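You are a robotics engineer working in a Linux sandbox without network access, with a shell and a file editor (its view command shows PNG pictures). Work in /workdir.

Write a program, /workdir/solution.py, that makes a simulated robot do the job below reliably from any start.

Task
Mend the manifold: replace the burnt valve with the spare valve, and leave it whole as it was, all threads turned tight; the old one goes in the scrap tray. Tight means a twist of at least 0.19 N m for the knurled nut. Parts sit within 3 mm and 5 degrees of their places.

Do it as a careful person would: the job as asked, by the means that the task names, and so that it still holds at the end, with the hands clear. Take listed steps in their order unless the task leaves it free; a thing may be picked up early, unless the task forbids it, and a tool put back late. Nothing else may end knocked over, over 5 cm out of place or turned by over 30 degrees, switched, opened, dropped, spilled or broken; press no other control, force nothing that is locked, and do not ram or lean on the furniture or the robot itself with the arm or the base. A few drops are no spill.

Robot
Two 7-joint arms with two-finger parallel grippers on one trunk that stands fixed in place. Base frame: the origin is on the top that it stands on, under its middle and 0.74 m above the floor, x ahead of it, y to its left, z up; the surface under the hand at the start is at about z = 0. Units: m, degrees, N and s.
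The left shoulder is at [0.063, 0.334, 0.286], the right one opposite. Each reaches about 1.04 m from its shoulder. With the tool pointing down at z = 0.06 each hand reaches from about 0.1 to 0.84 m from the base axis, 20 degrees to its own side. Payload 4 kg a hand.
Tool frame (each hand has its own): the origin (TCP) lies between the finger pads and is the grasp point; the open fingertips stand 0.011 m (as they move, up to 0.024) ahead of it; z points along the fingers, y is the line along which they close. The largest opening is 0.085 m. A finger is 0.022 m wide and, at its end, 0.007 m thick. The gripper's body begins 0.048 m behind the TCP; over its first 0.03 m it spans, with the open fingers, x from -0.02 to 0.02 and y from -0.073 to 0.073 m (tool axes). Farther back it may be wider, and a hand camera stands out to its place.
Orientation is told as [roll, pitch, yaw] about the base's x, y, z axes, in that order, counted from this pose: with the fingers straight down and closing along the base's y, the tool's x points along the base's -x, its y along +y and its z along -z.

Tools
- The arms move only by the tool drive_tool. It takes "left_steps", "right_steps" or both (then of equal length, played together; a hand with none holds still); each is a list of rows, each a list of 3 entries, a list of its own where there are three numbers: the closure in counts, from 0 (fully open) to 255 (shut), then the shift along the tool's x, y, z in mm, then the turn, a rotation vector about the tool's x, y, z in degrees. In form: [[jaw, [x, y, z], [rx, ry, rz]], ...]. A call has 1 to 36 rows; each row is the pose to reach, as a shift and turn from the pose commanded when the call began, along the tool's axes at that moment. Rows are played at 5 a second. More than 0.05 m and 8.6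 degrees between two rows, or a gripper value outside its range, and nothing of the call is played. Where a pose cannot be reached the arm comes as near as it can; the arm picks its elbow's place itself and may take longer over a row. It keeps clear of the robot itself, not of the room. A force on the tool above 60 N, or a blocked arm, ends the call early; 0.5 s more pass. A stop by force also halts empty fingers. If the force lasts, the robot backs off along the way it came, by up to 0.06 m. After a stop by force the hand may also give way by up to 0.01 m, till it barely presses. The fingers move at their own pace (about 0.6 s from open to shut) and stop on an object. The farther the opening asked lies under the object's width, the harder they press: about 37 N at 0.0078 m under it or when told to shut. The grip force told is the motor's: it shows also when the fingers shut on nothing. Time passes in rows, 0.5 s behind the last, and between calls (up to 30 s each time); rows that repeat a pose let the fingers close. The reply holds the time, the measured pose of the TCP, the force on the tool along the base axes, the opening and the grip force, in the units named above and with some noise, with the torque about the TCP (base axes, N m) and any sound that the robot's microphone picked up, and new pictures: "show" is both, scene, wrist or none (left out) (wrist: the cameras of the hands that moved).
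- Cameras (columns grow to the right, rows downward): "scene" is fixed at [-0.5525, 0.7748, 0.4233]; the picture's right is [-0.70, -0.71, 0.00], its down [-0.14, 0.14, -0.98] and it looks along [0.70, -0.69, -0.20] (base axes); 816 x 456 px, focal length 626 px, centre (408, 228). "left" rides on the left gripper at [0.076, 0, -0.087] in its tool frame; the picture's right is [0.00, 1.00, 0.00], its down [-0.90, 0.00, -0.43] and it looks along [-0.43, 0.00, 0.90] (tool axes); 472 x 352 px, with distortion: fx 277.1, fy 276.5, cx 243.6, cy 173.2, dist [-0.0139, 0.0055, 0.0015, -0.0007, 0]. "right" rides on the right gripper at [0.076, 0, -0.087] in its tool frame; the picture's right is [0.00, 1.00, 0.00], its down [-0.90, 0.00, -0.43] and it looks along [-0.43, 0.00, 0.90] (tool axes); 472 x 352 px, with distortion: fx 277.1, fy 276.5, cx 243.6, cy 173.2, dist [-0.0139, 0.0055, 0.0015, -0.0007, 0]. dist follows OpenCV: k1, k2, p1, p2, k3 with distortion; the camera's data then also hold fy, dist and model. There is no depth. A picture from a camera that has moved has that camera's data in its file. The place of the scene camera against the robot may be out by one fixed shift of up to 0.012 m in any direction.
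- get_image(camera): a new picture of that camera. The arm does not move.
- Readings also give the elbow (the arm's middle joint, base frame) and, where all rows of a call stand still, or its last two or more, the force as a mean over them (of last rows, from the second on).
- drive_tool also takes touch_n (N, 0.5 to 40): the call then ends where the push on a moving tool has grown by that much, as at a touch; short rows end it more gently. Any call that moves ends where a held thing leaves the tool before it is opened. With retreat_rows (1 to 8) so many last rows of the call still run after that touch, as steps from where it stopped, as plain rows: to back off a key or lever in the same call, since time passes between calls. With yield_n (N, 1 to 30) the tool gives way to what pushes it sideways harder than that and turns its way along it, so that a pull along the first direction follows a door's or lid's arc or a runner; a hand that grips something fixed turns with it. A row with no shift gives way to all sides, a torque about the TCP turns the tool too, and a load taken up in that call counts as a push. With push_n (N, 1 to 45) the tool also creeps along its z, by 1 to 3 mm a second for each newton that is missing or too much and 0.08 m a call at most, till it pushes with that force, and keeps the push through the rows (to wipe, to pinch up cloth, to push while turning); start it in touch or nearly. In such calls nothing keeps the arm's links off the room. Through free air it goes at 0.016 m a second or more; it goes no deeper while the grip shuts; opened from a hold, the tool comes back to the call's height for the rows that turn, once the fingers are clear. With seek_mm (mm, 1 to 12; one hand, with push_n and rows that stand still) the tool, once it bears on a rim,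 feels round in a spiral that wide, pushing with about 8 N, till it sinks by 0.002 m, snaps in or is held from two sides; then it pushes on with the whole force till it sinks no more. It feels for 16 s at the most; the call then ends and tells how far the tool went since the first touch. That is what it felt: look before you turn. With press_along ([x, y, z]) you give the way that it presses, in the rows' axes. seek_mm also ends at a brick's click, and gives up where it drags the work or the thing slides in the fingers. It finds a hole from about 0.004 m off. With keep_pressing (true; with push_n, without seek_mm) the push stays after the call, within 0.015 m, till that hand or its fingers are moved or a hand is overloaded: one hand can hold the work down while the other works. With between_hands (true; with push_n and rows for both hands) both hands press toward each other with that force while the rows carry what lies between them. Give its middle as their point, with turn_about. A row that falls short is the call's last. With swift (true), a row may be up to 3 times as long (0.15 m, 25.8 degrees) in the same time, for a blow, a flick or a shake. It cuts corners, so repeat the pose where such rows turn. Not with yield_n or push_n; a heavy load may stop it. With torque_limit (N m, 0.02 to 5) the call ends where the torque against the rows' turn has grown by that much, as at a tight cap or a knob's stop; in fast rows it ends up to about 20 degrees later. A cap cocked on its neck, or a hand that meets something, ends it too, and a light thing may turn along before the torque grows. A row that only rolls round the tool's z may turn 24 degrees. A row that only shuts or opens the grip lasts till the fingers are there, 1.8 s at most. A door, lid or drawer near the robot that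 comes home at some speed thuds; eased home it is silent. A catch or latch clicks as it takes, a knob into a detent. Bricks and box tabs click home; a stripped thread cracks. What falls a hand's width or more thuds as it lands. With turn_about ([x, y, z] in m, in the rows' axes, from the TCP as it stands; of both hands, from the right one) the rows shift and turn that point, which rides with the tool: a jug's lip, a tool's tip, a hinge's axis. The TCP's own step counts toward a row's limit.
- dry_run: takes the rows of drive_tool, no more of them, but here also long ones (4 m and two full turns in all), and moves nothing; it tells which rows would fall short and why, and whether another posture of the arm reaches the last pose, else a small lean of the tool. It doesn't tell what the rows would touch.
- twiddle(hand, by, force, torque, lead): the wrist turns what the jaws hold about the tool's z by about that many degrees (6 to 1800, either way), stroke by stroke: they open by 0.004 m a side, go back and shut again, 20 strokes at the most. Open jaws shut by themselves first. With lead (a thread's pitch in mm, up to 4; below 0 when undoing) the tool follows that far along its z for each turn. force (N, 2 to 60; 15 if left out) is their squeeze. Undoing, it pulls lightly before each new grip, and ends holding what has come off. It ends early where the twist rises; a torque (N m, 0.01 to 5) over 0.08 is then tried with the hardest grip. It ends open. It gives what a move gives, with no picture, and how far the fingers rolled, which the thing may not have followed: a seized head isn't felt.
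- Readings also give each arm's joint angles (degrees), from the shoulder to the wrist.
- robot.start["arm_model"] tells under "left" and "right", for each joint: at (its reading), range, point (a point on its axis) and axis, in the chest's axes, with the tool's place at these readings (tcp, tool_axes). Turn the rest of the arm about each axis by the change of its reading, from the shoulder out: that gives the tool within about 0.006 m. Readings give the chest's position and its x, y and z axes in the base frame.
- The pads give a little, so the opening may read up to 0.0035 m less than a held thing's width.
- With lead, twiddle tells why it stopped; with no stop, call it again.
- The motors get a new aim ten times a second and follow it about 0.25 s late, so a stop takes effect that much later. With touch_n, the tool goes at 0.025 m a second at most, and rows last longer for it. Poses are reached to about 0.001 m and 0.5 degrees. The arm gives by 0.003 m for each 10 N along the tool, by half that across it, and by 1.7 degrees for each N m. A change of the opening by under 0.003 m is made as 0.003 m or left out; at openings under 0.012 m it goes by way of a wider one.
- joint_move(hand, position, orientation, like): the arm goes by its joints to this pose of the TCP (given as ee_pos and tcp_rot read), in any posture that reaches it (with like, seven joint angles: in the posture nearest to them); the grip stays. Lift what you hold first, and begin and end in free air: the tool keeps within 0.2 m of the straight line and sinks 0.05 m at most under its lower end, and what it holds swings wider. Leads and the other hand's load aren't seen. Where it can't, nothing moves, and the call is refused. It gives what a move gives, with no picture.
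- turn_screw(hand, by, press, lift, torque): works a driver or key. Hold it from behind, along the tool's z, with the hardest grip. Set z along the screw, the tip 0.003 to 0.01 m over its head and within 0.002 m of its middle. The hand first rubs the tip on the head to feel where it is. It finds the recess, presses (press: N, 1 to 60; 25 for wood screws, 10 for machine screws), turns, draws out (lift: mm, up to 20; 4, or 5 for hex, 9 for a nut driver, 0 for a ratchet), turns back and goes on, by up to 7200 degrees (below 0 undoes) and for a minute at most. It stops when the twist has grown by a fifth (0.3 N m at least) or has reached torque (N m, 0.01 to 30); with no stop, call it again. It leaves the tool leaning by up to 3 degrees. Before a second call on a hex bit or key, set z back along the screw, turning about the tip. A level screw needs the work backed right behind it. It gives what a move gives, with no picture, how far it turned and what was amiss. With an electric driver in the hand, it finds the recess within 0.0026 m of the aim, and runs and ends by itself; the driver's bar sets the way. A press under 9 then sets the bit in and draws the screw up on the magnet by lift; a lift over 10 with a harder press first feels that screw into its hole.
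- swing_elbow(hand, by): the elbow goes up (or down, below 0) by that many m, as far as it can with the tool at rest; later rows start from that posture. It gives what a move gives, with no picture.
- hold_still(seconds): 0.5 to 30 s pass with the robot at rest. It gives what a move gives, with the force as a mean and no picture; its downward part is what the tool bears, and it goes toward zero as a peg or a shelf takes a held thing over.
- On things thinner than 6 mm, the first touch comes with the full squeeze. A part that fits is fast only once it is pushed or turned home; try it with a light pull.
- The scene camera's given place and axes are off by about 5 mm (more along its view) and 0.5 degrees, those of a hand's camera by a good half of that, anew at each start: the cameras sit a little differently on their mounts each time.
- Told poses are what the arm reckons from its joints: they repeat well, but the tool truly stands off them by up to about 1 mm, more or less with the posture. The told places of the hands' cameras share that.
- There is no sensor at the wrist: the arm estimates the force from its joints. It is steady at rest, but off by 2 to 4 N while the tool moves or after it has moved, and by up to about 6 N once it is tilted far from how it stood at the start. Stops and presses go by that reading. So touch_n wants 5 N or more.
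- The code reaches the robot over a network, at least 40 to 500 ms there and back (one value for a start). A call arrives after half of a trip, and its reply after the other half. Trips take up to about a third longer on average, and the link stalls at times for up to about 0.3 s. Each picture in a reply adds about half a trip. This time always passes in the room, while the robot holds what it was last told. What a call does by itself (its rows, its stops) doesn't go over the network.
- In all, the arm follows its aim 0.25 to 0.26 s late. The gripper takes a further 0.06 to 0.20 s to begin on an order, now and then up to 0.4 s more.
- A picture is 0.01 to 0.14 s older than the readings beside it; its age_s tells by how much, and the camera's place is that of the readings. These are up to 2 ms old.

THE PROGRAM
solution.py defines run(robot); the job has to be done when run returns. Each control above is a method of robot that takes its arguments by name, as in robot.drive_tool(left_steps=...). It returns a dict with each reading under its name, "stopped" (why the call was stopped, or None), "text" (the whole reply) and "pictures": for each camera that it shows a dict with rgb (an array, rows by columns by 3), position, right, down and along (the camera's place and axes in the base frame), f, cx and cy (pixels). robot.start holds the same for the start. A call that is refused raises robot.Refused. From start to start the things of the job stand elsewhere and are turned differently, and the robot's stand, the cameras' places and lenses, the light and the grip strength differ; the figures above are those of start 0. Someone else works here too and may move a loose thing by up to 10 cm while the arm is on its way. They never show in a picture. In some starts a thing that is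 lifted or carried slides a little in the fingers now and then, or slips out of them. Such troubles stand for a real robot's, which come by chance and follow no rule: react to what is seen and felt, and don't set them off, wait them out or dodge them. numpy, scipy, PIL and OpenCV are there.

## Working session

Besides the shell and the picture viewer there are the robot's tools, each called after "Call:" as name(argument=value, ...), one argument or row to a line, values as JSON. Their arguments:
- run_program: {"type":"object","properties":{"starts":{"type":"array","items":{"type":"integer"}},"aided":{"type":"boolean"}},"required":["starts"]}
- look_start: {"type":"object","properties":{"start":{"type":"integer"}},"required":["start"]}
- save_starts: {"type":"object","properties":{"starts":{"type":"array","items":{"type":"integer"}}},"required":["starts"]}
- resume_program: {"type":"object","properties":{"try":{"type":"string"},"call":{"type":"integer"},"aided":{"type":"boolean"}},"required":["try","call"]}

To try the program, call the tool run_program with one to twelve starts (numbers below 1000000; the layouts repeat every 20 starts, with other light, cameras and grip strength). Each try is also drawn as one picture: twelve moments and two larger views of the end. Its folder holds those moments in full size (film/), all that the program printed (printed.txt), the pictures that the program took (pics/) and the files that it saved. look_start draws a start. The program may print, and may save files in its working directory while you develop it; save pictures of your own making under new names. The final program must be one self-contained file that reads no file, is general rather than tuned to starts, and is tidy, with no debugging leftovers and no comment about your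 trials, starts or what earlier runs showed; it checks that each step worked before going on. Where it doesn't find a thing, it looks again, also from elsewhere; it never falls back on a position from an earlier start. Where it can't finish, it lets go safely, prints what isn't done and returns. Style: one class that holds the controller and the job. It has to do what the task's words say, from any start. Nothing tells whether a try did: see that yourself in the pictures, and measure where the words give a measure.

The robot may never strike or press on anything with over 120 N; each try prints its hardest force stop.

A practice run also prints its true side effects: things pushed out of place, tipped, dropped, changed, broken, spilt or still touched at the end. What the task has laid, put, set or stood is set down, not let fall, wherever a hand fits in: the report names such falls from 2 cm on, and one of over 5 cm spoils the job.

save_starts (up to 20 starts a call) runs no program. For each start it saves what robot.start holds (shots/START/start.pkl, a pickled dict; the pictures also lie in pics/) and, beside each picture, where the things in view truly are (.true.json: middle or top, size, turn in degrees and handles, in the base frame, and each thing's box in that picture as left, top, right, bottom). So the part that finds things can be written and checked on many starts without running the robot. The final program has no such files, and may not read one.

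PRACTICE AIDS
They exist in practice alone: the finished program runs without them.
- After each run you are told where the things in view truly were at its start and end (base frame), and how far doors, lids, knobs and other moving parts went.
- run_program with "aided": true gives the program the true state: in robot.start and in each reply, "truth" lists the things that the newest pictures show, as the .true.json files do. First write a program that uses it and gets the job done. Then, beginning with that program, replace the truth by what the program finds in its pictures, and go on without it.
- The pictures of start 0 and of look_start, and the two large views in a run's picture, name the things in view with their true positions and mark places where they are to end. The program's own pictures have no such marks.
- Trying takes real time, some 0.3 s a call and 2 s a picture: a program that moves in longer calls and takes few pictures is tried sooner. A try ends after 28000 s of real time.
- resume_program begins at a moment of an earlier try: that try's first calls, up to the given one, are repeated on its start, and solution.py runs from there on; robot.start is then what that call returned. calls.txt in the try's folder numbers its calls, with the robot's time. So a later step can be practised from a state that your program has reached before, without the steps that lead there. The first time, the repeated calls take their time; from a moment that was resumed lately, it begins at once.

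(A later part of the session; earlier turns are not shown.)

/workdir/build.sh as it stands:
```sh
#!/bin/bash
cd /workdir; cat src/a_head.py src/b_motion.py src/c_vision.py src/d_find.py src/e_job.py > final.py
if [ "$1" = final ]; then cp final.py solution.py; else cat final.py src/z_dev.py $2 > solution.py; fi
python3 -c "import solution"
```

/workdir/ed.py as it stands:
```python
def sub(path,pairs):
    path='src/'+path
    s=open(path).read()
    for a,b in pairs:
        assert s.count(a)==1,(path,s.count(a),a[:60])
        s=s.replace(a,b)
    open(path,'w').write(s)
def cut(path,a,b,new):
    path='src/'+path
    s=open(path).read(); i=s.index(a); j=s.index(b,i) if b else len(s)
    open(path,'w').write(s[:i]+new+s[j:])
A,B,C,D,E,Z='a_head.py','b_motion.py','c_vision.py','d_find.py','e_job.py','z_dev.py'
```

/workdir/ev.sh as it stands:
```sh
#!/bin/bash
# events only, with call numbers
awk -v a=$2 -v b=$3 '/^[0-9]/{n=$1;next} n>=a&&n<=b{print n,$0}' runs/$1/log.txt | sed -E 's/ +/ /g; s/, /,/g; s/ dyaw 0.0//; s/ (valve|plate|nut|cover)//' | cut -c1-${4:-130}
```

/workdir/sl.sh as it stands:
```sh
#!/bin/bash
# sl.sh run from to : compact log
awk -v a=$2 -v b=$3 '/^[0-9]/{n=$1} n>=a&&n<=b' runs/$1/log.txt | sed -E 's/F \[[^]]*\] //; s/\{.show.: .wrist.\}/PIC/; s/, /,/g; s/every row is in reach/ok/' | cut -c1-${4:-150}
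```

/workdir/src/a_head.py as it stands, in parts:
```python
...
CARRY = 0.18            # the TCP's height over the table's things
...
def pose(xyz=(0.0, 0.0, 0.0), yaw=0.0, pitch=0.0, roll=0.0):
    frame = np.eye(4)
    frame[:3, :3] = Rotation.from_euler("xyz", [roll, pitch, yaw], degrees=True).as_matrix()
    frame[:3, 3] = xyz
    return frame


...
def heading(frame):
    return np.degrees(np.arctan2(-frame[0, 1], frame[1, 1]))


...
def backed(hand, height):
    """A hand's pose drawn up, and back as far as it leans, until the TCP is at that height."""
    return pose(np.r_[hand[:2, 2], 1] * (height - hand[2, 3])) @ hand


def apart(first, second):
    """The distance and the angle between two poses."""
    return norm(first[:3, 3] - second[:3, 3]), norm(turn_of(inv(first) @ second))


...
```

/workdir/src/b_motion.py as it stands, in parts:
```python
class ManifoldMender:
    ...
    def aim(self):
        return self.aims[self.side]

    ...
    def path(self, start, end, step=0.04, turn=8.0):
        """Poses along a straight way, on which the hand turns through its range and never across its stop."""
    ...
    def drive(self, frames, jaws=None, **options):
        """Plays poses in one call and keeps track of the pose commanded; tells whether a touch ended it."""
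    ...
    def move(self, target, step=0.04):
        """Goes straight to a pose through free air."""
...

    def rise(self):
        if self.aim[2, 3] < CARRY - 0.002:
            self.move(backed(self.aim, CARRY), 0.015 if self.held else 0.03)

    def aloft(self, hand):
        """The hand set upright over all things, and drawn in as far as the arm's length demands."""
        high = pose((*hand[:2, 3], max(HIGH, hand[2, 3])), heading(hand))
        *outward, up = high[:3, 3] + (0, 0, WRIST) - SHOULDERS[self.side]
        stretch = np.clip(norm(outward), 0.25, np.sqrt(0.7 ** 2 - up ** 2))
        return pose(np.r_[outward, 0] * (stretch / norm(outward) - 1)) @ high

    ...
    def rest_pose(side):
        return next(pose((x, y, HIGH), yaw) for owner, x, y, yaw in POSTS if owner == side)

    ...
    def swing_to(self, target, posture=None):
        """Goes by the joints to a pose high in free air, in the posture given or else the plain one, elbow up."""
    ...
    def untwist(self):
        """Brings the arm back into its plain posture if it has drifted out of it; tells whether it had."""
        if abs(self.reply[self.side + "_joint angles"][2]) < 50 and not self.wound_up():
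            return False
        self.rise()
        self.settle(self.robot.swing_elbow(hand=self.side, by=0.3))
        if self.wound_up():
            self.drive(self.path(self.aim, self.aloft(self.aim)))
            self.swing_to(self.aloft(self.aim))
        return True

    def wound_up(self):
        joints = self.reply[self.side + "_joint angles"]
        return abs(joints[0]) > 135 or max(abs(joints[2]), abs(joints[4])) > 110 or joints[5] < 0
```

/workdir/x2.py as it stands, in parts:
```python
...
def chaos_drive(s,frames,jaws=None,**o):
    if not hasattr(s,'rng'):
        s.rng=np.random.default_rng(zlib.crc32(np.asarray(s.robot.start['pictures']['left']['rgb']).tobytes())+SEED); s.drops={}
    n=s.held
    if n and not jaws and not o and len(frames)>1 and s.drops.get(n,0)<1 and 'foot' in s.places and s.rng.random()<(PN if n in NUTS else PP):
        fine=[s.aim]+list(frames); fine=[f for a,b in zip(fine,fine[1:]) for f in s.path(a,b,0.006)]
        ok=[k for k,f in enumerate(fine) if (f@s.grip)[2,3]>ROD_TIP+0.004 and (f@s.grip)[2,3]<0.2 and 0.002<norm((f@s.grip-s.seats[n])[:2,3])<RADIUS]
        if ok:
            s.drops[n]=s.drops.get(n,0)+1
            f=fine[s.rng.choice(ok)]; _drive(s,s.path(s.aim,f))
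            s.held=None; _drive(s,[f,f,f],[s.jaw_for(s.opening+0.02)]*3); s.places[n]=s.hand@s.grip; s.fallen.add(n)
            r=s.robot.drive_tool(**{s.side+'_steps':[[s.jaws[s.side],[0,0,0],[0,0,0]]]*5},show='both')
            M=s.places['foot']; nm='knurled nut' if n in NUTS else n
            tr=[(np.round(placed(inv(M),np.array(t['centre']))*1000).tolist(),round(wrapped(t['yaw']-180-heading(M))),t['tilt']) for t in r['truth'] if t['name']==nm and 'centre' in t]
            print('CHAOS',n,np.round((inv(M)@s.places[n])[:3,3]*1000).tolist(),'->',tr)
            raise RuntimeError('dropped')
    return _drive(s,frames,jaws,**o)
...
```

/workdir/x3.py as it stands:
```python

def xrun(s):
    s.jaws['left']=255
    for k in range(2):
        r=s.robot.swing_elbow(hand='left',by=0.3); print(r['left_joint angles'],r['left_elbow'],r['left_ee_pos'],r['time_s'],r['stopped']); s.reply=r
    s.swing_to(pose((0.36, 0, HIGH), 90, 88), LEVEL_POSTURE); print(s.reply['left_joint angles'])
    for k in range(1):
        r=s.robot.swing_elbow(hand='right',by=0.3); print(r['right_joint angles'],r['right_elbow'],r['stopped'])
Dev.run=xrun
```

Call:
run_program(
  starts=[52,53,54,55,56,57,58,59,73,75,77,79],
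  aided=true,
)

```text
start 52: the program ran to its end; ended at 783 s after 320 calls; force stops 0; side effects: none; picture: runs/020_start52/film.png
truly, at the start (base frame, m): grey valve middle [0.24, -0.16, 0.037], turned -90.0 degrees; spare valve middle [0.253, -0.308, 0.009], turned 43.0 degrees; feed plate middle [0.24, -0.144, 0.07], turned -90.0 degrees; grey valve middle [0.24, -0.161, 0.087], turned -90.0 degrees; end cover middle [0.24, -0.15, 0.104], turned -90.0 degrees; knurled nut middle [0.24, -0.122, 0.12], turned -90.0 degrees; knurled nut middle [0.24, -0.178, 0.12], turned -90.0 degrees; burnt valve middle [0.24, -0.16, 0.053], turned -90.0 degrees; scrap tray top [0.27, 0.1, 0.004], turned -90.0 degrees; valve leaflet middle [0.573, 0.031, 0.133], turned -88.0 degrees; scrap tray middle [0.27, 0.1, 0.015], turned -90.0 degrees
truly, at the end (base frame, m): grey valve middle [0.24, -0.161, 0.037], turned -90.0 degrees; spare valve middle [0.24, -0.161, 0.053], turned -90.0 degrees; feed plate middle [0.239, -0.145, 0.07], turned -90.0 degrees; grey valve middle [0.239, -0.161, 0.087], turned -90.0 degrees; end cover middle [0.239, -0.151, 0.104], turned -90.0 degrees; knurled nut middle [0.24, -0.122, 0.12], turned -120.0 degrees; knurled nut middle [0.24, -0.178, 0.12], turned 113.0 degrees; burnt valve middle [0.27, 0.099, 0.013], turned -90.0 degrees; scrap tray top [0.27, 0.1, 0.004], turned -90.0 degrees; scrap tray middle [0.27, 0.1, 0.015], turned -90.0 degrees; valve leaflet middle [0.573, 0.031, 0.133], turned -88.0 degrees
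320 The manifold is mended.

start 53: the program ran to its end; ended at 856 s after 314 calls; force stops 0; side effects: none; picture: runs/020_start53/film.png
truly, at the start (base frame, m): grey valve middle [0.24, -0.06, 0.037], turned -90.0 degrees; spare valve middle [0.092, -0.169, 0.009], turned 18.0 degrees; feed plate middle [0.24, -0.044, 0.07], turned -90.0 degrees; grey valve middle [0.24, -0.061, 0.087], turned -90.0 degrees; end cover middle [0.24, -0.05, 0.104], turned -90.0 degrees; knurled nut middle [0.24, -0.022, 0.12], turned -90.0 degrees; knurled nut middle [0.24, -0.078, 0.12], turned -90.0 degrees; burnt valve middle [0.24, -0.06, 0.053], turned -90.0 degrees; scrap tray top [0.27, 0.2, 0.004], turned -90.0 degrees; valve leaflet middle [0.549, 0.057, 0.133], turned -91.0 degrees; scrap tray middle [0.27, 0.2, 0.015], turned -90.0 degrees
truly, at the end (base frame, m): grey valve middle [0.24, -0.061, 0.037], turned -90.0 degrees; spare valve middle [0.24, -0.061, 0.053], turned -90.0 degrees; feed plate middle [0.239, -0.045, 0.07], turned -90.0 degrees; grey valve middle [0.24, -0.061, 0.087], turned -90.0 degrees; end cover middle [0.241, -0.05, 0.104], turned -90.0 degrees; knurled nut middle [0.24, -0.022, 0.12], turned -113.0 degrees; knurled nut middle [0.24, -0.078, 0.12], turned -124.0 degrees; burnt valve middle [0.27, 0.199, 0.013], turned -90.0 degrees; scrap tray top [0.27, 0.2, 0.004], turned -90.0 degrees; valve leaflet middle [0.549, 0.057, 0.133], turned -91.0 degrees; scrap tray middle [0.27, 0.2, 0.015], turned -90.0 degrees
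314 The manifold is mended.

start 54: the program ran to its end; ended at 1199 s after 492 calls; force stops 0; side effects: none; picture: runs/020_start54/film.png
truly, at the start (base frame, m): grey valve middle [0.24, -0.161, 0.037], turned -90.0 degrees; spare valve middle [0.205, -0.295, 0.009], turned -149.0 degrees; feed plate middle [0.24, -0.144, 0.07], turned -90.0 degrees; grey valve middle [0.24, -0.161, 0.087], turned -90.0 degrees; end cover middle [0.24, -0.15, 0.104], turned -90.0 degrees; knurled nut middle [0.24, -0.122, 0.12], turned -90.0 degrees; knurled nut middle [0.24, -0.178, 0.12], turned -90.0 degrees; burnt valve middle [0.24, -0.161, 0.053], turned -90.0 degrees; scrap tray top [0.27, 0.1, 0.004], turned -90.0 degrees; valve leaflet middle [0.6, -0.012, 0.133], turned -105.0 degrees; scrap tray middle [0.27, 0.1, 0.015], turned -90.0 degrees
truly, at the end (base frame, m): grey valve middle [0.24, -0.161, 0.037], turned -90.0 degrees; spare valve middle [0.24, -0.161, 0.053], turned -90.0 degrees; feed plate middle [0.24, -0.145, 0.07], turned -90.0 degrees; grey valve middle [0.24, -0.161, 0.087], turned -90.0 degrees; end cover middle [0.24, -0.15, 0.104], turned -90.0 degrees; knurled nut middle [0.24, -0.122, 0.12], turned -88.0 degrees; knurled nut middle [0.24, -0.178, 0.12], turned -157.0 degrees; burnt valve middle [0.27, 0.098, 0.013], turned -90.0 degrees; scrap tray top [0.27, 0.1, 0.004], turned -90.0 degrees; scrap tray middle [0.27, 0.1, 0.015], turned -90.0 degrees; valve leaflet middle [0.6, -0.012, 0.133], turned -105.0 degrees
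102 second nut slipped out of the fingers.
492 The manifold is mended.

start 55: the program ran to its end; ended at 873 s after 335 calls; force stops 0; side effects: none; picture: runs/020_start55/film.png
truly, at the start (base frame, m): grey valve middle [0.19, -0.161, 0.037], turned -90.0 degrees; spare valve middle [0.306, -0.323, 0.009], turned -135.0 degrees; feed plate middle [0.19, -0.144, 0.07], turned -90.0 degrees; grey valve middle [0.19, -0.161, 0.087], turned -90.0 degrees; end cover middle [0.19, -0.15, 0.104], turned -90.0 degrees; knurled nut middle [0.19, -0.122, 0.12], turned -90.0 degrees; knurled nut middle [0.19, -0.178, 0.12], turned -90.0 degrees; burnt valve middle [0.19, -0.161, 0.053], turned -90.0 degrees; scrap tray top [0.22, 0.1, 0.004], turned -90.0 degrees; valve leaflet middle [0.562, -0.159, 0.133], turned -86.0 degrees
truly, at the end (base frame, m): grey valve middle [0.19, -0.161, 0.037], turned -90.0 degrees; spare valve middle [0.19, -0.16, 0.053], turned -90.0 degrees; feed plate middle [0.189, -0.145, 0.07], turned -90.0 degrees; grey valve middle [0.19, -0.161, 0.087], turned -90.0 degrees; end cover middle [0.19, -0.151, 0.104], turned -90.0 degrees; knurled nut middle [0.19, -0.122, 0.12], turned 111.0 degrees; knurled nut middle [0.19, -0.178, 0.12], turned 109.0 degrees; burnt valve middle [0.218, 0.1, 0.013], turned 91.0 degrees; scrap tray top [0.22, 0.1, 0.004], turned -90.0 degrees; scrap tray middle [0.22, 0.1, 0.015], turned -90.0 degrees; valve leaflet middle [0.562, -0.159, 0.133], turned -86.0 degrees
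335 The manifold is mended.

start 56: the program ran to its end; ended at 953 s after 354 calls; force stops 0; side effects: none; picture: runs/020_start56/film.png
truly, at the start (base frame, m): grey valve middle [0.24, -0.061, 0.037], turned -90.0 degrees; spare valve middle [0.163, -0.295, 0.009], turned -70.0 degrees; feed plate middle [0.24, -0.044, 0.07], turned -90.0 degrees; grey valve middle [0.24, -0.061, 0.087], turned -90.0 degrees; end cover middle [0.24, -0.05, 0.104], turned -90.0 degrees; knurled nut middle [0.24, -0.022, 0.12], turned -90.0 degrees; knurled nut middle [0.24, -0.078, 0.12], turned -90.0 degrees; burnt valve middle [0.24, -0.061, 0.053], turned -90.0 degrees; scrap tray top [0.27, 0.2, 0.004], turned -90.0 degrees; valve leaflet middle [0.625, -0.102, 0.133], turned -81.0 degrees; scrap tray middle [0.27, 0.2, 0.015], turned -90.0 degrees
truly, at the end (base frame, m): grey valve middle [0.24, -0.061, 0.037], turned -90.0 degrees; spare valve middle [0.241, -0.061, 0.053], turned -90.0 degrees; feed plate middle [0.24, -0.045, 0.07], turned -90.0 degrees; grey valve middle [0.239, -0.061, 0.087], turned -90.0 degrees; end cover middle [0.24, -0.051, 0.104], turned -90.0 degrees; knurled nut middle [0.24, -0.022, 0.12], turned -116.0 degrees; knurled nut middle [0.24, -0.078, 0.12], turned -58.0 degrees; burnt valve middle [0.27, 0.199, 0.013], turned 90.0 degrees; scrap tray top [0.27, 0.2, 0.004], turned -90.0 degrees; scrap tray middle [0.27, 0.2, 0.015], turned -90.0 degrees; valve leaflet middle [0.625, -0.102, 0.133], turned -81.0 degrees
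95 second nut slipped out of the fingers.
259 first nut slipped out of the fingers.
354 The manifold is mended.

start 57: the program ran to its end; ended at 795 s after 323 calls; force stops 0; side effects: none; picture: runs/020_start57/film.png
truly, at the start (base frame, m): grey valve middle [0.24, 0.039, 0.037], turned -90.0 degrees; spare valve middle [0.156, -0.162, 0.009], turned -15.0 degrees; feed plate middle [0.24, 0.056, 0.07], turned -90.0 degrees; grey valve middle [0.24, 0.039, 0.087], turned -90.0 degrees; end cover middle [0.24, 0.05, 0.104], turned -90.0 degrees; knurled nut middle [0.24, 0.078, 0.12], turned -90.0 degrees; knurled nut middle [0.24, 0.022, 0.12], turned -90.0 degrees; burnt valve middle [0.24, 0.039, 0.053], turned -90.0 degrees; scrap tray top [0.27, 0.3, 0.004], turned -90.0 degrees; scrap tray middle [0.27, 0.3, 0.015], turned -90.0 degrees; valve leaflet middle [0.589, 0.149, 0.133], turned -103.0 degrees
truly, at the end (base frame, m): grey valve middle [0.24, 0.039, 0.037], turned -90.0 degrees; spare valve middle [0.24, 0.039, 0.053], turned -90.0 degrees; feed plate middle [0.24, 0.055, 0.07], turned -90.0 degrees; grey valve middle [0.24, 0.039, 0.087], turned -90.0 degrees; end cover middle [0.24, 0.049, 0.104], turned -90.0 degrees; knurled nut middle [0.24, 0.078, 0.12], turned 106.0 degrees; knurled nut middle [0.24, 0.022, 0.12], turned -119.0 degrees; burnt valve middle [0.279, 0.289, 0.013], turned 90.0 degrees; scrap tray top [0.27, 0.3, 0.004], turned -90.0 degrees; scrap tray middle [0.27, 0.3, 0.015], turned -90.0 degrees; valve leaflet middle [0.589, 0.149, 0.133], turned -103.0 degrees
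323 The manifold is mended.

start 58: the program ran to its end; ended at 932 s after 484 calls; force stops 0; side effects: none; picture: runs/020_start58/film.png
truly, at the start (base frame, m): grey valve middle [0.24, -0.16, 0.037], turned -90.0 degrees; spare valve middle [0.289, -0.272, 0.009], turned -121.0 degrees; feed plate middle [0.24, -0.144, 0.07], turned -90.0 degrees; grey valve middle [0.24, -0.161, 0.087], turned -90.0 degrees; end cover middle [0.24, -0.15, 0.104], turned -90.0 degrees; knurled nut middle [0.24, -0.122, 0.12], turned -90.0 degrees; knurled nut middle [0.24, -0.178, 0.12], turned -90.0 degrees; burnt valve middle [0.24, -0.16, 0.053], turned -90.0 degrees; scrap tray top [0.27, 0.1, 0.004], turned -90.0 degrees; valve leaflet middle [0.547, -0.038, 0.133], turned -100.0 degrees; scrap tray middle [0.27, 0.1, 0.015], turned -90.0 degrees
truly, at the end (base frame, m): grey valve middle [0.24, -0.161, 0.037], turned -90.0 degrees; spare valve middle [0.241, -0.161, 0.053], turned -90.0 degrees; feed plate middle [0.239, -0.144, 0.07], turned -90.0 degrees; grey valve middle [0.24, -0.161, 0.087], turned -90.0 degrees; end cover middle [0.24, -0.151, 0.104], turned -90.0 degrees; knurled nut middle [0.24, -0.122, 0.12], turned -119.0 degrees; knurled nut middle [0.116, -0.075, 0.014], turned -29.0 degrees; burnt valve middle [0.27, 0.103, 0.013], turned 88.0 degrees; scrap tray top [0.271, 0.105, 0.004], turned -92.0 degrees; scrap tray middle [0.271, 0.105, 0.015], turned -92.0 degrees
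104 second nut slipped out of the fingers.
112 end cover slipped out of the fingers.
221 feed plate slipped out of the fingers.
416 hand did not get where it was sent.
484 Not done: screwing on the second nut.

start 59: the program ran to its end; ended at 854 s after 364 calls; force stops 0; side effects: none; picture: runs/020_start59/film.png
truly, at the start (base frame, m): grey valve middle [0.24, -0.16, 0.037], turned -90.0 degrees; spare valve middle [0.211, -0.301, 0.009], turned -19.0 degrees; feed plate middle [0.24, -0.144, 0.07], turned -90.0 degrees; grey valve middle [0.24, -0.161, 0.087], turned -90.0 degrees; end cover middle [0.24, -0.15, 0.104], turned -90.0 degrees; knurled nut middle [0.24, -0.122, 0.12], turned -90.0 degrees; knurled nut middle [0.24, -0.178, 0.12], turned -90.0 degrees; burnt valve middle [0.24, -0.16, 0.053], turned -90.0 degrees; scrap tray top [0.27, 0.1, 0.004], turned -90.0 degrees; valve leaflet middle [0.538, -0.219, 0.133], turned -97.0 degrees; scrap tray middle [0.27, 0.1, 0.015], turned -90.0 degrees
truly, at the end (base frame, m): grey valve middle [0.24, -0.161, 0.037], turned -90.0 degrees; spare valve middle [0.24, -0.161, 0.053], turned -90.0 degrees; feed plate middle [0.241, -0.145, 0.07], turned -90.0 degrees; grey valve middle [0.24, -0.161, 0.087], turned -90.0 degrees; end cover middle [0.24, -0.151, 0.104], turned -90.0 degrees; knurled nut middle [0.24, -0.122, 0.12], turned -121.0 degrees; knurled nut middle [0.24, -0.178, 0.12], turned 139.0 degrees; burnt valve middle [0.27, 0.101, 0.013], turned -90.0 degrees; scrap tray top [0.27, 0.1, 0.004], turned -90.0 degrees; valve leaflet middle [0.538, -0.219, 0.133], turned -97.0 degrees; scrap tray middle [0.27, 0.1, 0.015], turned -90.0 degrees
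323 second nut slipped out of the fingers.
364 The manifold is mended.

start 73: the program ran to its end; ended at 773 s after 304 calls; force stops 0; side effects: none; picture: runs/020_start73/film.png
truly, at the start (base frame, m): grey valve middle [0.24, -0.06, 0.037], turned -90.0 degrees; spare valve middle [0.092, -0.169, 0.009], turned 18.0 degrees; feed plate middle [0.24, -0.044, 0.07], turned -90.0 degrees; grey valve middle [0.24, -0.061, 0.087], turned -90.0 degrees; end cover middle [0.24, -0.05, 0.104], turned -90.0 degrees; knurled nut middle [0.24, -0.022, 0.12], turned -90.0 degrees; knurled nut middle [0.24, -0.078, 0.12], turned -90.0 degrees; burnt valve middle [0.24, -0.06, 0.053], turned -90.0 degrees; scrap tray top [0.27, 0.2, 0.004], turned -90.0 degrees; valve leaflet middle [0.549, 0.057, 0.133], turned -91.0 degrees; scrap tray middle [0.27, 0.2, 0.015], turned -90.0 degrees
truly, at the end (base frame, m): grey valve middle [0.24, -0.061, 0.037], turned -90.0 degrees; spare valve middle [0.24, -0.061, 0.053], turned -90.0 degrees; feed plate middle [0.24, -0.045, 0.07], turned -90.0 degrees; grey valve middle [0.24, -0.061, 0.087], turned -90.0 degrees; end cover middle [0.24, -0.051, 0.104], turned -90.0 degrees; knurled nut middle [0.24, -0.022, 0.12], turned -114.0 degrees; knurled nut middle [0.24, -0.078, 0.12], turned -120.0 degrees; burnt valve middle [0.269, 0.198, 0.013], turned -90.0 degrees; scrap tray top [0.27, 0.2, 0.004], turned -90.0 degrees; valve leaflet middle [0.549, 0.057, 0.133], turned -91.0 degrees; scrap tray middle [0.27, 0.2, 0.015], turned -90.0 degrees
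304 The manifold is mended.

start 75: the program ran to its end; ended at 1036 s after 416 calls; force stops 0; side effects: none; picture: runs/020_start75/film.png
truly, at the start (base frame, m): grey valve middle [0.19, -0.161, 0.037], turned -90.0 degrees; spare valve middle [0.306, -0.323, 0.009], turned -135.0 degrees; feed plate middle [0.19, -0.144, 0.07], turned -90.0 degrees; grey valve middle [0.19, -0.161, 0.087], turned -90.0 degrees; end cover middle [0.19, -0.15, 0.104], turned -90.0 degrees; knurled nut middle [0.19, -0.122, 0.12], turned -90.0 degrees; knurled nut middle [0.19, -0.178, 0.12], turned -90.0 degrees; burnt valve middle [0.19, -0.161, 0.053], turned -90.0 degrees; scrap tray top [0.22, 0.1, 0.004], turned -90.0 degrees; valve leaflet middle [0.562, -0.159, 0.133], turned -86.0 degrees
truly, at the end (base frame, m): grey valve middle [0.19, -0.161, 0.037], turned -90.0 degrees; spare valve middle [0.19, -0.161, 0.053], turned -90.0 degrees; feed plate middle [0.19, -0.145, 0.07], turned -90.0 degrees; grey valve middle [0.19, -0.161, 0.087], turned -90.0 degrees; end cover middle [0.189, -0.15, 0.104], turned -90.0 degrees; knurled nut middle [0.19, -0.122, 0.12], turned 113.0 degrees; knurled nut middle [0.19, -0.178, 0.12], turned 87.0 degrees; burnt valve middle [0.22, 0.1, 0.013], turned -90.0 degrees; scrap tray top [0.22, 0.1, 0.004], turned -90.0 degrees; scrap tray middle [0.22, 0.1, 0.015], turned -90.0 degrees; valve leaflet middle [0.562, -0.159, 0.133], turned -86.0 degrees
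85 second nut slipped out of the fingers.
359 hand did not get where it was sent.
416 The manifold is mended.

start 77: the program ran to its end; ended at 958 s after 361 calls; force stops 0; side effects: none; picture: runs/020_start77/film.png
truly, at the start (base frame, m): grey valve middle [0.24, 0.04, 0.037], turned -90.0 degrees; spare valve middle [0.156, -0.162, 0.009], turned -15.0 degrees; feed plate middle [0.24, 0.056, 0.07], turned -90.0 degrees; grey valve middle [0.24, 0.039, 0.087], turned -90.0 degrees; end cover middle [0.24, 0.05, 0.104], turned -90.0 degrees; knurled nut middle [0.24, 0.078, 0.12], turned -90.0 degrees; knurled nut middle [0.24, 0.022, 0.12], turned -90.0 degrees; burnt valve middle [0.24, 0.04, 0.053], turned -90.0 degrees; scrap tray top [0.27, 0.3, 0.004], turned -90.0 degrees; scrap tray middle [0.27, 0.3, 0.015], turned -90.0 degrees; valve leaflet middle [0.589, 0.149, 0.133], turned -103.0 degrees
truly, at the end (base frame, m): grey valve middle [0.24, 0.039, 0.037], turned -91.0 degrees; spare valve middle [0.24, 0.039, 0.053], turned -90.0 degrees; feed plate middle [0.24, 0.056, 0.07], turned -90.0 degrees; grey valve middle [0.24, 0.039, 0.087], turned -90.0 degrees; end cover middle [0.24, 0.05, 0.104], turned -90.0 degrees; knurled nut middle [0.24, 0.078, 0.12], turned 108.0 degrees; knurled nut middle [0.24, 0.022, 0.12], turned 95.0 degrees; burnt valve middle [0.281, 0.308, 0.013], turned -91.0 degrees; scrap tray top [0.27, 0.3, 0.004], turned -90.0 degrees; scrap tray middle [0.27, 0.3, 0.015], turned -90.0 degrees; valve leaflet middle [0.589, 0.149, 0.133], turned -103.0 degrees
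361 The manifold is mended.

start 79: the program ran to its end; ended at 877 s after 317 calls; force stops 0; side effects: none; picture: runs/020_start79/film.png
truly, at the start (base frame, m): grey valve middle [0.24, -0.161, 0.037], turned -90.0 degrees; spare valve middle [0.211, -0.301, 0.009], turned -19.0 degrees; feed plate middle [0.24, -0.144, 0.07], turned -90.0 degrees; grey valve middle [0.24, -0.161, 0.087], turned -90.0 degrees; end cover middle [0.24, -0.15, 0.104], turned -90.0 degrees; knurled nut middle [0.24, -0.122, 0.12], turned -90.0 degrees; knurled nut middle [0.24, -0.178, 0.12], turned -90.0 degrees; burnt valve middle [0.24, -0.161, 0.053], turned -90.0 degrees; scrap tray top [0.27, 0.1, 0.004], turned -90.0 degrees; valve leaflet middle [0.538, -0.219, 0.133], turned -97.0 degrees; scrap tray middle [0.27, 0.1, 0.015], turned -90.0 degrees
truly, at the end (base frame, m): grey valve middle [0.24, -0.161, 0.037], turned -90.0 degrees; spare valve middle [0.24, -0.161, 0.053], turned -90.0 degrees; feed plate middle [0.241, -0.144, 0.07], turned -90.0 degrees; grey valve middle [0.24, -0.161, 0.087], turned -90.0 degrees; end cover middle [0.239, -0.15, 0.104], turned -90.0 degrees; knurled nut middle [0.24, -0.122, 0.12], turned -87.0 degrees; knurled nut middle [0.24, -0.178, 0.12], turned 117.0 degrees; burnt valve middle [0.271, 0.1, 0.013], turned -90.0 degrees; scrap tray top [0.27, 0.1, 0.004], turned -90.0 degrees; valve leaflet middle [0.538, -0.219, 0.133], turned -97.0 degrees; scrap tray middle [0.27, 0.1, 0.015], turned -90.0 degrees
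317 The manifold is mended.
```

```bash
cd /workdir; ./ev.sh 020_start58 90 425 | grep -E "second|!!!" | cut -c1-140 | head -40; ./sl.sh 020_start58 408 428 170
```

```text
102 GRIP second [-1.2,-0.1,-27.0] y-0.0 t1.2 n1 e0.94 c0.00 ERR [0.8,-0.2,-0.1] ttilt 0
103 SPOT second [152.0,26.0,0.0] y90.0 t0.0
104 !!!!! Setback: the second slipped out of the fingers.
106 LOC second [223.7,-6.0,16.9] y-0.0 t180.0 e0.90 c1.00 ERR [0.7,-1.0,-0.6] ttilt 180
112 !!!!! Setback: the end slipped out of the fingers.
221 !!!!! Setback: the feed slipped out of the fingers.
253 !!!!! Setback: the feed slipped out of the fingers.
371 ===== screw_on second
372 GRASP second left [-0.0,0.0,-9.6] y-60.0 t180.0
374 LOC second [223.6,-5.5,16.9] y-0.0 t180.0 e0.89 c1.00 ERR [0.6,-0.5,-0.6] ttilt 180
376 LOC second [223.4,-6.1,16.9] y-0.0 t180.0 e0.74 c1.00 ERR [0.4,-1.1,-0.6] ttilt 180
381 GRIP second [-1.1,-0.0,-8.7] y0.0 t175.3 n27 e0.83 c1.00 ERR [-0.5,-1.3,1.3] ttilt 180
382 SPOT second [92.0,-142.0,16.9] y60.0 t180.0
385 GRIP second [0.0,0.3,-10.2] y0.0 t175.6 n27 e0.81 c1.00 ERR [0.0,-0.4,-0.1] ttilt 175
390 LOC second [91.5,-143.3,16.9] y-0.0 t180.0 e0.80 c1.00 ERR [0.5,-0.3,-0.6] ttilt 180
392 GRASP second left [-7.0,12.1,-5.9] y-60.0 t120.0
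394 LOC second [92.5,-142.9,16.9] y-0.0 t180.0 e0.84 c0.97 ERR [1.5,0.1,-0.6] ttilt 180
396 LOC second [92.6,-143.0,16.9] y-0.0 t180.0 e0.92 c1.00 ERR [1.6,-0.0,-0.6] ttilt 180
401 GRIP second [-3.6,0.4,-15.9] y-0.1 t115.1 n27 e0.72 c1.00 ERR [0.6,-0.1,0.3] ttilt 180
403 SPOT second [110.1,-80.2,13.4] y60.0 t90.0
408 GRIP second [-2.6,0.3,-16.7] y-0.0 t115.2 n27 e0.72 c1.00 ERR [0.6,0.5,-0.6] ttilt 95
413 LOC second [112.5,-81.9,13.4] y61.0 t90.0 e0.85 c1.00 ERR [0.7,0.5,-0.6] ttilt 90
416 !!!!! Setback: the hand did not get where it was sent.
420 !!!!! Setback: the hand did not get where it was sent.
424 !!!!! Setback: the hand did not get where it was sent.
408 drive l 1 859.9 [0.1092,-0.0841,0.0696] [-0.1,-25.2,60.0] o 0.0269 q [68,55,-43,87,41,80,-4] PIC  
   GRIP second nut [-2.6,0.3,-16.7] y-0.0 t115.2 n27 e0.72 c1.00 ERR [0.6,0.5,-0.6] dyaw 0.0 ttilt 95
409 drive l 1 862.1 [0.1081,-0.0845,0.0541] [-0.1,-25.3,59.9] o 0.0269 q [69,57,-42,88,42,78,-4]   
410 drive l 7 864.3 [0.1085,-0.0849,0.0294] [-0.1,-25.1,60.0] o 0.0265 q [70,59,-40,88,43,76,-5] {'touch_n': 6} stopped in row 7 (left hand): the force on the tool change
411 drive l 1 865.4 [0.1084,-0.0849,0.0295] [-0.1,-25.2,60.0] o 0.0384 q [70,59,-40,88,43,76,-5]   
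412 drive l 3 866.6 [0.0969,-0.1034,0.0753] [-0.1,-25.1,59.9] o 0.0384 q [71,56,-42,83,40,82,-2]   
413 drive l 1 867.5 [0.0973,-0.1031,0.0748] [-0.1,-25.2,60.0] o 0.0384 q [71,56,-42,83,40,82,-2] PIC  
   LOC second nut [112.5,-81.9,13.4] y61.0 t90.0 e0.85 c1.00 ERR [0.7,0.5,-0.6] dyaw 0.0 ttilt 90
414 drive l 4 870.0 [0.0768,-0.1392,0.1729] [-0.1,-25.1,59.9] o 0.0384 q [75,52,-43,68,36,97,3]   
415 drive l 1 870.9 [0.077,-0.1391,0.1725] [-0.1,-25.2,59.9] o 0.0384 q [75,52,-43,68,36,97,3]   
416 drive l 1 871.8 [0.077,-0.1391,0.1726] [-0.1,-25.2,60.0] o 0.0384 q [75,52,-43,68,36,97,3]   
!!!!! Setback: the hand did not get where it was sent.
417 drive l 1 872.9 [0.077,-0.1391,0.1726] [-0.1,-25.2,60.0] o 0.0496 q [75,52,-43,68,36,97,3]   
418 drive l 1 873.7 [0.077,-0.1391,0.1726] [-0.1,-25.2,60.0] o 0.0496 q [75,52,-43,68,36,97,3]   
419 drive l 1 874.6 [0.077,-0.1391,0.1726] [-0.1,-25.2,60.0] o 0.0496 q [75,52,-43,68,36,97,3]   
420 drive l 1 875.5 [0.077,-0.1392,0.1726] [-0.1,-25.2,60.0] o 0.0496 q [75,52,-43,68,36,97,3]   
!!!!! Setback: the hand did not get where it was sent.
421 drive l 1 876.5 [0.077,-0.1391,0.1725] [-0.1,-25.2,60.0] o 0.0615 q [75,52,-43,68,36,97,3]   
422 drive l 1 877.4 [0.077,-0.1391,0.1725] [-0.1,-25.2,60.0] o 0.0615 q [75,52,-43,68,36,97,3]   
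423 drive l 1 878.2 [0.077,-0.1391,0.1725] [-0.1,-25.2,60.0] o 0.0615 q [75,52,-43,68,36,97,3]   
424 drive l 1 879.2 [0.077,-0.1391,0.1725] [-0.1,-25.2,60.0] o 0.0615 q [75,52,-43,68,36,97,3]   
!!!!! Setback: the hand did not get where it was sent.
425 drive l 1 880.4 [0.077,-0.1391,0.1725] [-0.1,-25.2,60.0] o 0.0734 q [75,52,-43,68,36,97,3]   
426 drive l 1 881.3 [0.077,-0.1391,0.1725] [-0.1,-25.2,60.0] o 0.0734 q [75,52,-43,68,36,97,3]   
427 drive l 1 882.2 [0.077,-0.1391,0.1725] [-0.1,-25.2,60.0] o 0.0734 q [75,52,-43,68,36,97,3]   
428 drive l 1 883.1 [0.077,-0.1391,0.1725] [-0.1,-25.2,60.0] o 0.0734 q [75,52,-43,68,36,97,3]   
!!!!! Setback: the hand did not get where it was sent.
```

```bash
cd /workdir; ./sl.sh 020_start75 350 364 170; echo; ./ev.sh 020_start54 320 470 | cut -c1-120 | head -50
```

```text
350 drive l 3 828.3 [0.3442,-0.1909,0.0722] [0.2,0.0,90.0] o 0.0424 q [76,53,30,72,153,-62,-134]   
351 drive l 1 829.2 [0.3443,-0.1904,0.0723] [0.1,0.0,90.0] o 0.0424 q [76,53,30,72,153,-62,-133] PIC  
   LOC second nut [344.7,-190.7,0.0] y-0.0 t0.0 e1.00 c1.00 ERR [0.7,0.3,-0.5] dyaw 0.0 ttilt 0
352 drive l 1 830.7 [0.345,-0.1899,0.0518] [0.1,-0.1,90.0] o 0.0424 q [76,55,29,73,152,-59,-133]   
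353 drive l 6 832.6 [0.3444,-0.1904,0.0265] [0.1,0.0,90.0] o 0.0424 q [76,57,29,73,151,-57,-132] {'touch_n': 12}  
354 drive l 1 833.7 [0.3443,-0.1904,0.0272] [0.1,0.0,90.0] o 0.0268 q [76,57,29,73,151,-57,-132]   
355 drive l 11 836.5 [0.3443,-0.1902,0.1807] [0.1,0.0,90.0] o 0.0268 q [76,46,32,64,157,-75,-137]   
356 drive l 1 837.4 [0.3452,-0.1901,0.1809] [0.1,0.0,90.0] o 0.0268 q [76,46,32,64,157,-75,-137] PIC  
   GRIP second nut [-0.0,-0.3,-27.3] y-0.0 t1.4 n1 e0.88 c1.00 ERR [0.5,0.7,0.1] dyaw 0.0 ttilt 0
357 drive l 17 840.6 [0.2703,-0.1849,0.1809] [-0.1,0.6,154.2] o 0.0268 q [101,78,112,76,97,-114,-175]   
358 drive l 9 841.4 [0.2704,-0.1836,0.181] [0.4,0.7,154.7] o 0.0268 q [100,81,117,76,93,-117,-175]   
359 drive l 9 842.3 [0.2702,-0.1828,0.1807] [0.4,0.7,154.6] o 0.0268 q [100,81,117,76,93,-117,-175]   
!!!!! Setback: the hand did not get where it was sent.
360 dry left ok
   SPOT second nut [344.0,-190.0,0.0] y90.1 t0.0
361 drive l 9 847.5 [0.3433,-0.1854,0.1802] [0.2,1.6,90.3] o 0.0268 q [92,67,92,69,109,-99,-112]   
362 drive l 3 848.9 [0.3427,-0.1888,0.0666] [0.3,1.4,90.4] o 0.0268 q [94,77,88,75,102,-91,-109]   
363 drive l 1 849.7 [0.343,-0.1889,0.0671] [0.3,1.4,90.4] o 0.0268 q [94,77,88,75,102,-91,-109] PIC  
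   GRIP second nut [0.3,-0.6,-27.3] y-0.0 t1.7 n1 e0.88 c1.00 ERR [0.5,0.6,0.3] dyaw 0.0 ttilt 1
364 drive l 1 850.8 [0.3434,-0.1888,0.0523] [0.3,1.4,90.4] o 0.0268 q [94,78,87,76,101,-90,-108]   

320 GRASP second left [-13.1,0.0,11.8] y-0.0 t90.0
322 LOC second [368.0,-266.7,13.4] y-163.5 t90.0 e0.82 c1.00 ERR [-1.2,-1.2,-0.6] ttilt 90
325 LOC second [367.1,-266.5,13.4] y-163.1 t90.0 e0.83 c1.00 ERR [-2.1,-1.0,-0.6] ttilt 90
330 GRIP second [-12.8,0.3,-10.6] y0.1 t95.6 n1 e0.91 c0.92 ERR [-0.3,-0.3,1.8] ttilt 90
331 SPOT second [367.9,-129.8,13.4] y89.5 t90.0
334 GRIP second [-13.6,0.1,-10.7] y0.1 t95.5 n1 e0.88 c0.88 ERR [-0.4,-1.1,0.8] ttilt 84
339 LOC second [371.0,-126.8,13.4] y91.0 t90.0 e0.73 c1.00 ERR [-1.1,-0.3,-0.6] ttilt 90
341 GRASP second left [-13.6,-0.0,23.0] y180.0 t60.0
345 LOC second [370.0,-127.8,13.4] y88.5 t90.0 e1.00 c0.97 ERR [-1.7,-1.3,-0.6] ttilt 90
347 LOC second [370.4,-128.5,13.4] y92.4 t90.0 e1.00 c1.00 ERR [-1.9,-2.0,-0.6] ttilt 90
352 GRIP second [13.3,-1.1,-21.7] y0.0 t59.4 n1 e0.97 c1.00 ERR [-1.8,-1.0,0.8] ttilt 90
354 SPOT second [368.0,-106.0,0.0] y89.5 t0.0
358 GRIP second [11.9,0.3,-22.4] y-0.1 t58.6 n27 e0.78 c1.00 ERR [-1.0,-1.4,0.7] ttilt 2
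363 LOC second [367.8,-105.9,0.0] y-0.0 t0.0 e1.00 c1.00 ERR [-2.2,-1.9,-0.5] ttilt 0
369 GRASP second left [0.0,0.0,26.5] y89.5 t0.0
371 LOC second [367.8,-104.9,0.0] y-0.0 t0.0 e0.80 c1.00 ERR [-2.2,-0.9,-0.5] ttilt 0
373 LOC second [368.2,-104.7,0.0] y-0.0 t0.0 e1.00 c1.00 ERR [-1.8,-0.7,-0.5] ttilt 0
378 !!!!! Setback: the second slipped out of the fingers.
380 LOC second [403.2,-122.1,16.9] y-0.0 t180.0 e0.85 c0.94 ERR [-1.8,-0.1,-0.6] ttilt 180
381 LOC second [386.9,-131.4,13.4] y-6.5 t90.0 e0.76 c0.83 ERR [-9.7,-10.3,4.4] ttilt 180
384 LOC second none
387 LOC second none
390 LOC second none
394 LOC second [403.3,-123.4,16.9] y-0.0 t180.0 e0.89 c1.00 ERR [-1.7,-1.4,-0.6] ttilt 180
402 GRASP second left [-0.1,14.0,-5.9] y-89.5 t120.0
406 LOC second [403.1,-124.0,16.9] y-0.0 t180.0 e0.93 c0.93 ERR [-1.9,-2.0,-0.6] ttilt 180
408 LOC second [403.9,-123.5,16.9] y-0.0 t180.0 e0.92 c1.00 ERR [-1.1,-1.5,-0.6] ttilt 180
413 GRIP second [-3.5,-0.6,-14.5] y0.1 t120.5 n27 e0.78 c0.78 ERR [-0.6,-1.2,1.5] ttilt 180
416 SPOT second [391.9,146.2,13.4] y89.5 t90.0
419 GRIP second [-2.9,-0.3,-14.2] y0.2 t117.0 n27 e0.78 c1.00 ERR [-0.0,-0.6,-0.2] ttilt 90
424 LOC second [390.9,146.7,13.4] y92.8 t90.0 e0.76 c0.97 ERR [-0.6,0.2,-0.6] ttilt 90
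426 GRASP second left [-13.6,-0.0,23.0] y180.0 t60.0
430 LOC second [389.7,144.4,13.4] y88.3 t90.0 e1.00 c0.97 ERR [-1.0,-2.1,-0.6] ttilt 90
432 LOC second [389.8,144.3,13.4] y91.0 t90.0 e0.97 c1.00 ERR [-1.3,-2.2,-0.6] ttilt 90
437 GRIP second [13.2,-0.6,-23.9] y0.2 t59.4 n1 e0.91 c1.00 ERR [-1.7,-2.2,0.4] ttilt 90
439 SPOT second [368.0,-118.0,0.0] y89.5 t0.0
443 GRIP second [10.8,0.0,-24.7] y0.2 t57.0 n27 e0.75 c1.00 ERR [-1.2,-1.6,0.1] ttilt 0
448 LOC second [367.3,-118.4,0.0] y-0.0 t0.0 e1.00 c1.00 ERR [-1.7,-1.4,-0.5] ttilt 0
453 GRASP second left [0.0,0.0,26.5] y89.5 t0.0
455 LOC second [367.5,-117.7,0.0] y-0.0 t0.0 e0.82 c1.00 ERR [-1.5,-0.7,-0.5] ttilt 0
457 LOC second [367.6,-117.6,0.0] y-0.0 t0.0 e1.00 c1.00 ERR [-1.4,-0.6,-0.5] ttilt 0
462 GRIP second [2.4,0.1,-26.9] y-0.0 t2.1 n1 e0.91 c1.00 ERR [-0.5,0.5,-0.0] ttilt 0
465 GRIP second [2.5,0.0,-25.9] y-0.0 t1.4 n1 e0.91 c1.00 ERR [-0.3,-0.2,0.3] ttilt 2
```

```bash
cd /workdir; ./sl.sh 020_start75 336 350 150; ./sl.sh 020_start75 366 378 150
```

```text
336 drive l 1 805.4 [0.3439,-0.1768,0.0623] [-0.4,59.5,89.8] o 0.0268 q [-2,86,-70,119,157,27,-72] PIC  
   GRIP second nut [11.8,-0.2,-22.3] y0.1 t58.6 n27 e0.75 c1.00 ERR [0.2,1.1,0.3] dyaw 0.0 ttilt 1
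337 drive l 1 807.3 [0.3436,-0.1779,0.0463] [-0.8,58.7,89.4] o 0.0268 q [-2,88,-69,118,158,28,-71]   
338 drive l 7 809.5 [0.3439,-0.1778,0.0219] [-0.7,58.5,89.5] o 0.0268 q [-2,93,-69,117,157,29,-66] {'touch_n': 6} stopped in row 7 (left hand): the fo
339 drive l 1 810.8 [0.3439,-0.1778,0.0218] [-0.7,58.5,89.5] o 0.0396 q [-2,93,-69,117,157,29,-66]   
340 drive l 3 812.1 [0.3433,-0.1348,0.0479] [-0.7,58.5,89.5] o 0.0396 q [-8,90,-70,123,155,28,-65]   
341 drive l 1 812.9 [0.3435,-0.1352,0.0478] [-0.7,58.5,89.5] o 0.0396 q [-8,90,-70,123,155,28,-65] PIC  
   LOC second nut [344.5,-190.7,0.0] y-0.0 t0.0 e1.00 c1.00 ERR [0.5,0.3,-0.5] dyaw 0.0 ttilt 0
342 drive l 6 815.7 [0.343,-0.0218,0.1799] [-0.8,58.4,89.5] o 0.0396 q [-29,62,-76,133,140,8,-66]   
343 swing l 0 817.7 [0.3434,-0.0225,0.1795] [-0.6,58.5,89.5] o 0.0396 q [-28,60,-73,133,171,6,-97] {'by': 0.3}  
344 drive l 8 821.2 [0.3446,-0.0213,0.3599] [0.0,0.2,90.0] o 0.0396 q [61,19,15,74,175,-87,-136]   
345 joint_move REFUSED it found no way there; nothing moved
346 drive l 1 823.0 [0.3437,-0.0212,0.3609] [0.0,0.2,90.0] o 0.0396 q [61,19,15,74,175,-88,-137]   
347 dry left ok
   GRASP second nut left [0.0,0.0,26.5] y90.1 t0.0
348 drive l 7 825.3 [0.3447,-0.1903,0.1799] [0.1,-0.2,90.0] o 0.0424 q [76,47,32,64,156,-76,-136]   
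349 drive l 1 826.2 [0.3447,-0.1901,0.1804] [0.1,0.0,90.0] o 0.0424 q [76,46,32,64,156,-75,-136] PIC  
   LOC second nut [344.4,-191.0,0.0] y-0.0 t0.0 e0.80 c1.00 ERR [0.4,0.0,-0.5] dyaw 0.0 ttilt 0
350 drive l 3 828.3 [0.3442,-0.1909,0.0722] [0.2,0.0,90.0] o 0.0424 q [76,53,30,72,153,-62,-134]   
366 drive l 1 854.0 [0.3434,-0.1888,0.0276] [0.3,1.4,90.4] o 0.0396 q [94,80,85,76,100,-88,-108]   
367 drive l 3 855.2 [0.3428,-0.1875,0.0785] [0.2,1.6,90.4] o 0.0396 q [94,75,87,75,104,-90,-109]   
368 drive l 1 856.1 [0.3427,-0.1874,0.0778] [0.3,1.6,90.4] o 0.0396 q [94,75,87,75,104,-91,-109] PIC  
   LOC second nut [343.7,-189.3,0.0] y-0.0 t0.0 e1.00 c1.00 ERR [0.7,0.7,-0.5] dyaw 0.0 ttilt 0
369 drive l 4 858.4 [0.343,-0.1841,0.1806] [0.2,1.6,90.4] o 0.0396 q [92,67,91,69,110,-99,-112]   
370 drive l 1 859.7 [0.343,-0.1841,0.1803] [0.3,1.6,90.4] o 0.0705 q [92,67,91,69,110,-99,-112]   
371 drive l 1 860.5 [0.343,-0.1841,0.1803] [0.3,1.6,90.4] o 0.0705 q [92,67,91,69,110,-99,-112] PIC  
   LOC second nut [343.5,-189.8,0.0] y-0.0 t0.0 e0.85 c1.00 ERR [0.5,0.2,-0.5] dyaw 0.0 ttilt 0
372 drive r 1 863.1 [0.2802,-0.5999,0.3597] [0.2,0.0,90.1] o 0.0852 q [-48,5,4,92,0,84,-39] PIC  
   LOC second nut [337.2,-195.7,0.0] y-0.0 t0.0 e1.00 c0.86 ERR [-5.8,-5.7,-0.5] dyaw 0.0 ttilt 0
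373 swing l 0 866.8 [0.3431,-0.1842,0.1802] [0.2,1.6,90.4] o 0.0705 q [74,44,28,68,159,-71,-137] {'by': 0.3}  
374 drive l 5 868.5 [0.3414,-0.1823,0.3602] [-0.1,-0.1,90.4] o 0.0705 q [73,43,37,37,155,-105,-141]   
375 joint l 0 881.3 [0.3424,-0.1827,0.3599] [-0.1,0.1,90.4] o 0.0705 q [60,41,-2,36,1,102,28]   
376 dry left ok
   GRASP second nut left [0.0,0.0,26.5] y90.1 t0.0
377 drive l 5 883.2 [0.3371,-0.1957,0.1803] [0.1,-0.1,89.9] o 0.0424 q [62,45,-1,63,1,72,28]   
378 drive l 1 884.1 [0.3371,-0.1955,0.1802] [0.1,0.0,90.0] o 0.0424 q [62,44,-1,63,1,72,28] PIC  
   LOC second nut [343.7,-189.5,0.0] y-0.0 t0.0 e0.80 c1.00 ERR [0.7,0.5,-0.5] dyaw 0.0 ttilt 0
```

```bash
cd /workdir; python3 - <<'EOF'
exec(open('ed.py').read())
sub(B,[('''    def rise(self):
        if self.aim[2, 3] < CARRY - 0.002:
            self.move(backed(self.aim, CARRY), 0.015 if self.held else 0.03)
''','''    def rise(self):
        """Draws the hand back to carrying height, and sets it upright if the robot itself is in its way."""
        if self.aim[2, 3] < CARRY - 0.002:
            self.drive(self.path(self.aim, backed(self.aim, CARRY), 0.015 if self.held else 0.03))
            if apart(self.hand, self.aim)[0] > 0.004:
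                self.aims[self.side] = self.hand
                self.move(pose((*self.aim[:2, 3], CARRY), heading(self.aim)))
'''),
('''            self.swing_to(self.aloft(self.aim))
        return True
''','''        for target in (self.aloft(self.aim), self.rest_pose(self.side), self.rest_pose(self.side)):
            if self.wound_up():
                self.swing_to(target)
        return True
''')])
EOF
sed -n '/def untwist/,/def wound_up/p' src/b_motion.py; cat x1.py | cut -c1-220; tail -3 x3.py | cut -c1-200; grep -h "swing l" runs/020*/log.txt | wc -l
```

```text
    def untwist(self):
        """Brings the arm back into its plain posture if it has drifted out of it; tells whether it had."""
        if abs(self.reply[self.side + "_joint angles"][2]) < 50 and not self.wound_up():
            return False
        self.rise()
        self.settle(self.robot.swing_elbow(hand=self.side, by=0.3))
        if self.wound_up():
            self.drive(self.path(self.aim, self.aloft(self.aim)))
        for target in (self.aloft(self.aim), self.rest_pose(self.side), self.rest_pose(self.side)):
            if self.wound_up():
                self.swing_to(target)
        return True

    def wound_up(self):

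def xrun(s):
    for a in (s.unfold_arms,s.survey,s.measure_manifold): s.attempt(a,None)
    n='spare valve'
    s.attempt(s.make_ready,n)
    def flip(n):
        h=s.holds
        s.holds=lambda n:[(a,g[2:6]) for a,g in h(n)[:1]]
        s.pick_up(n); del s.holds
        s.hand_over(); s.measure_grip(); s.park()
    def right(n): s.fetch(n); s.park()
    s.attempt(flip,n)
    s.attempt(right,n)
    n='first nut'
    s.attempt(s.unscrew,n)
    def over(n):
        s.fetch(n)
        s.travel(pose((0.25,-0.3,CARRY),150,20)); s.drive([s.aim],[100]); s.drive([s.aim],[255])
    for k in range(2):
        try: over(n)
        except RuntimeError as e: print(e)
        s.make_safe(); s.search(n)
        s.attempt(right,n)
    s.withdraw()
Dev.run=xrun
    for k in range(1):
        r=s.robot.swing_elbow(hand='right',by=0.3); print(r['right_joint angles'],r['right_elbow'],r['stopped'])
Dev.run=xrun
18
```

```bash
cd /workdir; sed -i 's/^SEED=.*/SEED=2; PN=0.5; PP=0.12; RADIUS=0.25/; s/s.drops.get(n,0)<1 /s.drops.get(n,0)<(2 if n in NUTS else 1) /' x2.py; ./build.sh dev x2.py
```

```text
(no output)
```

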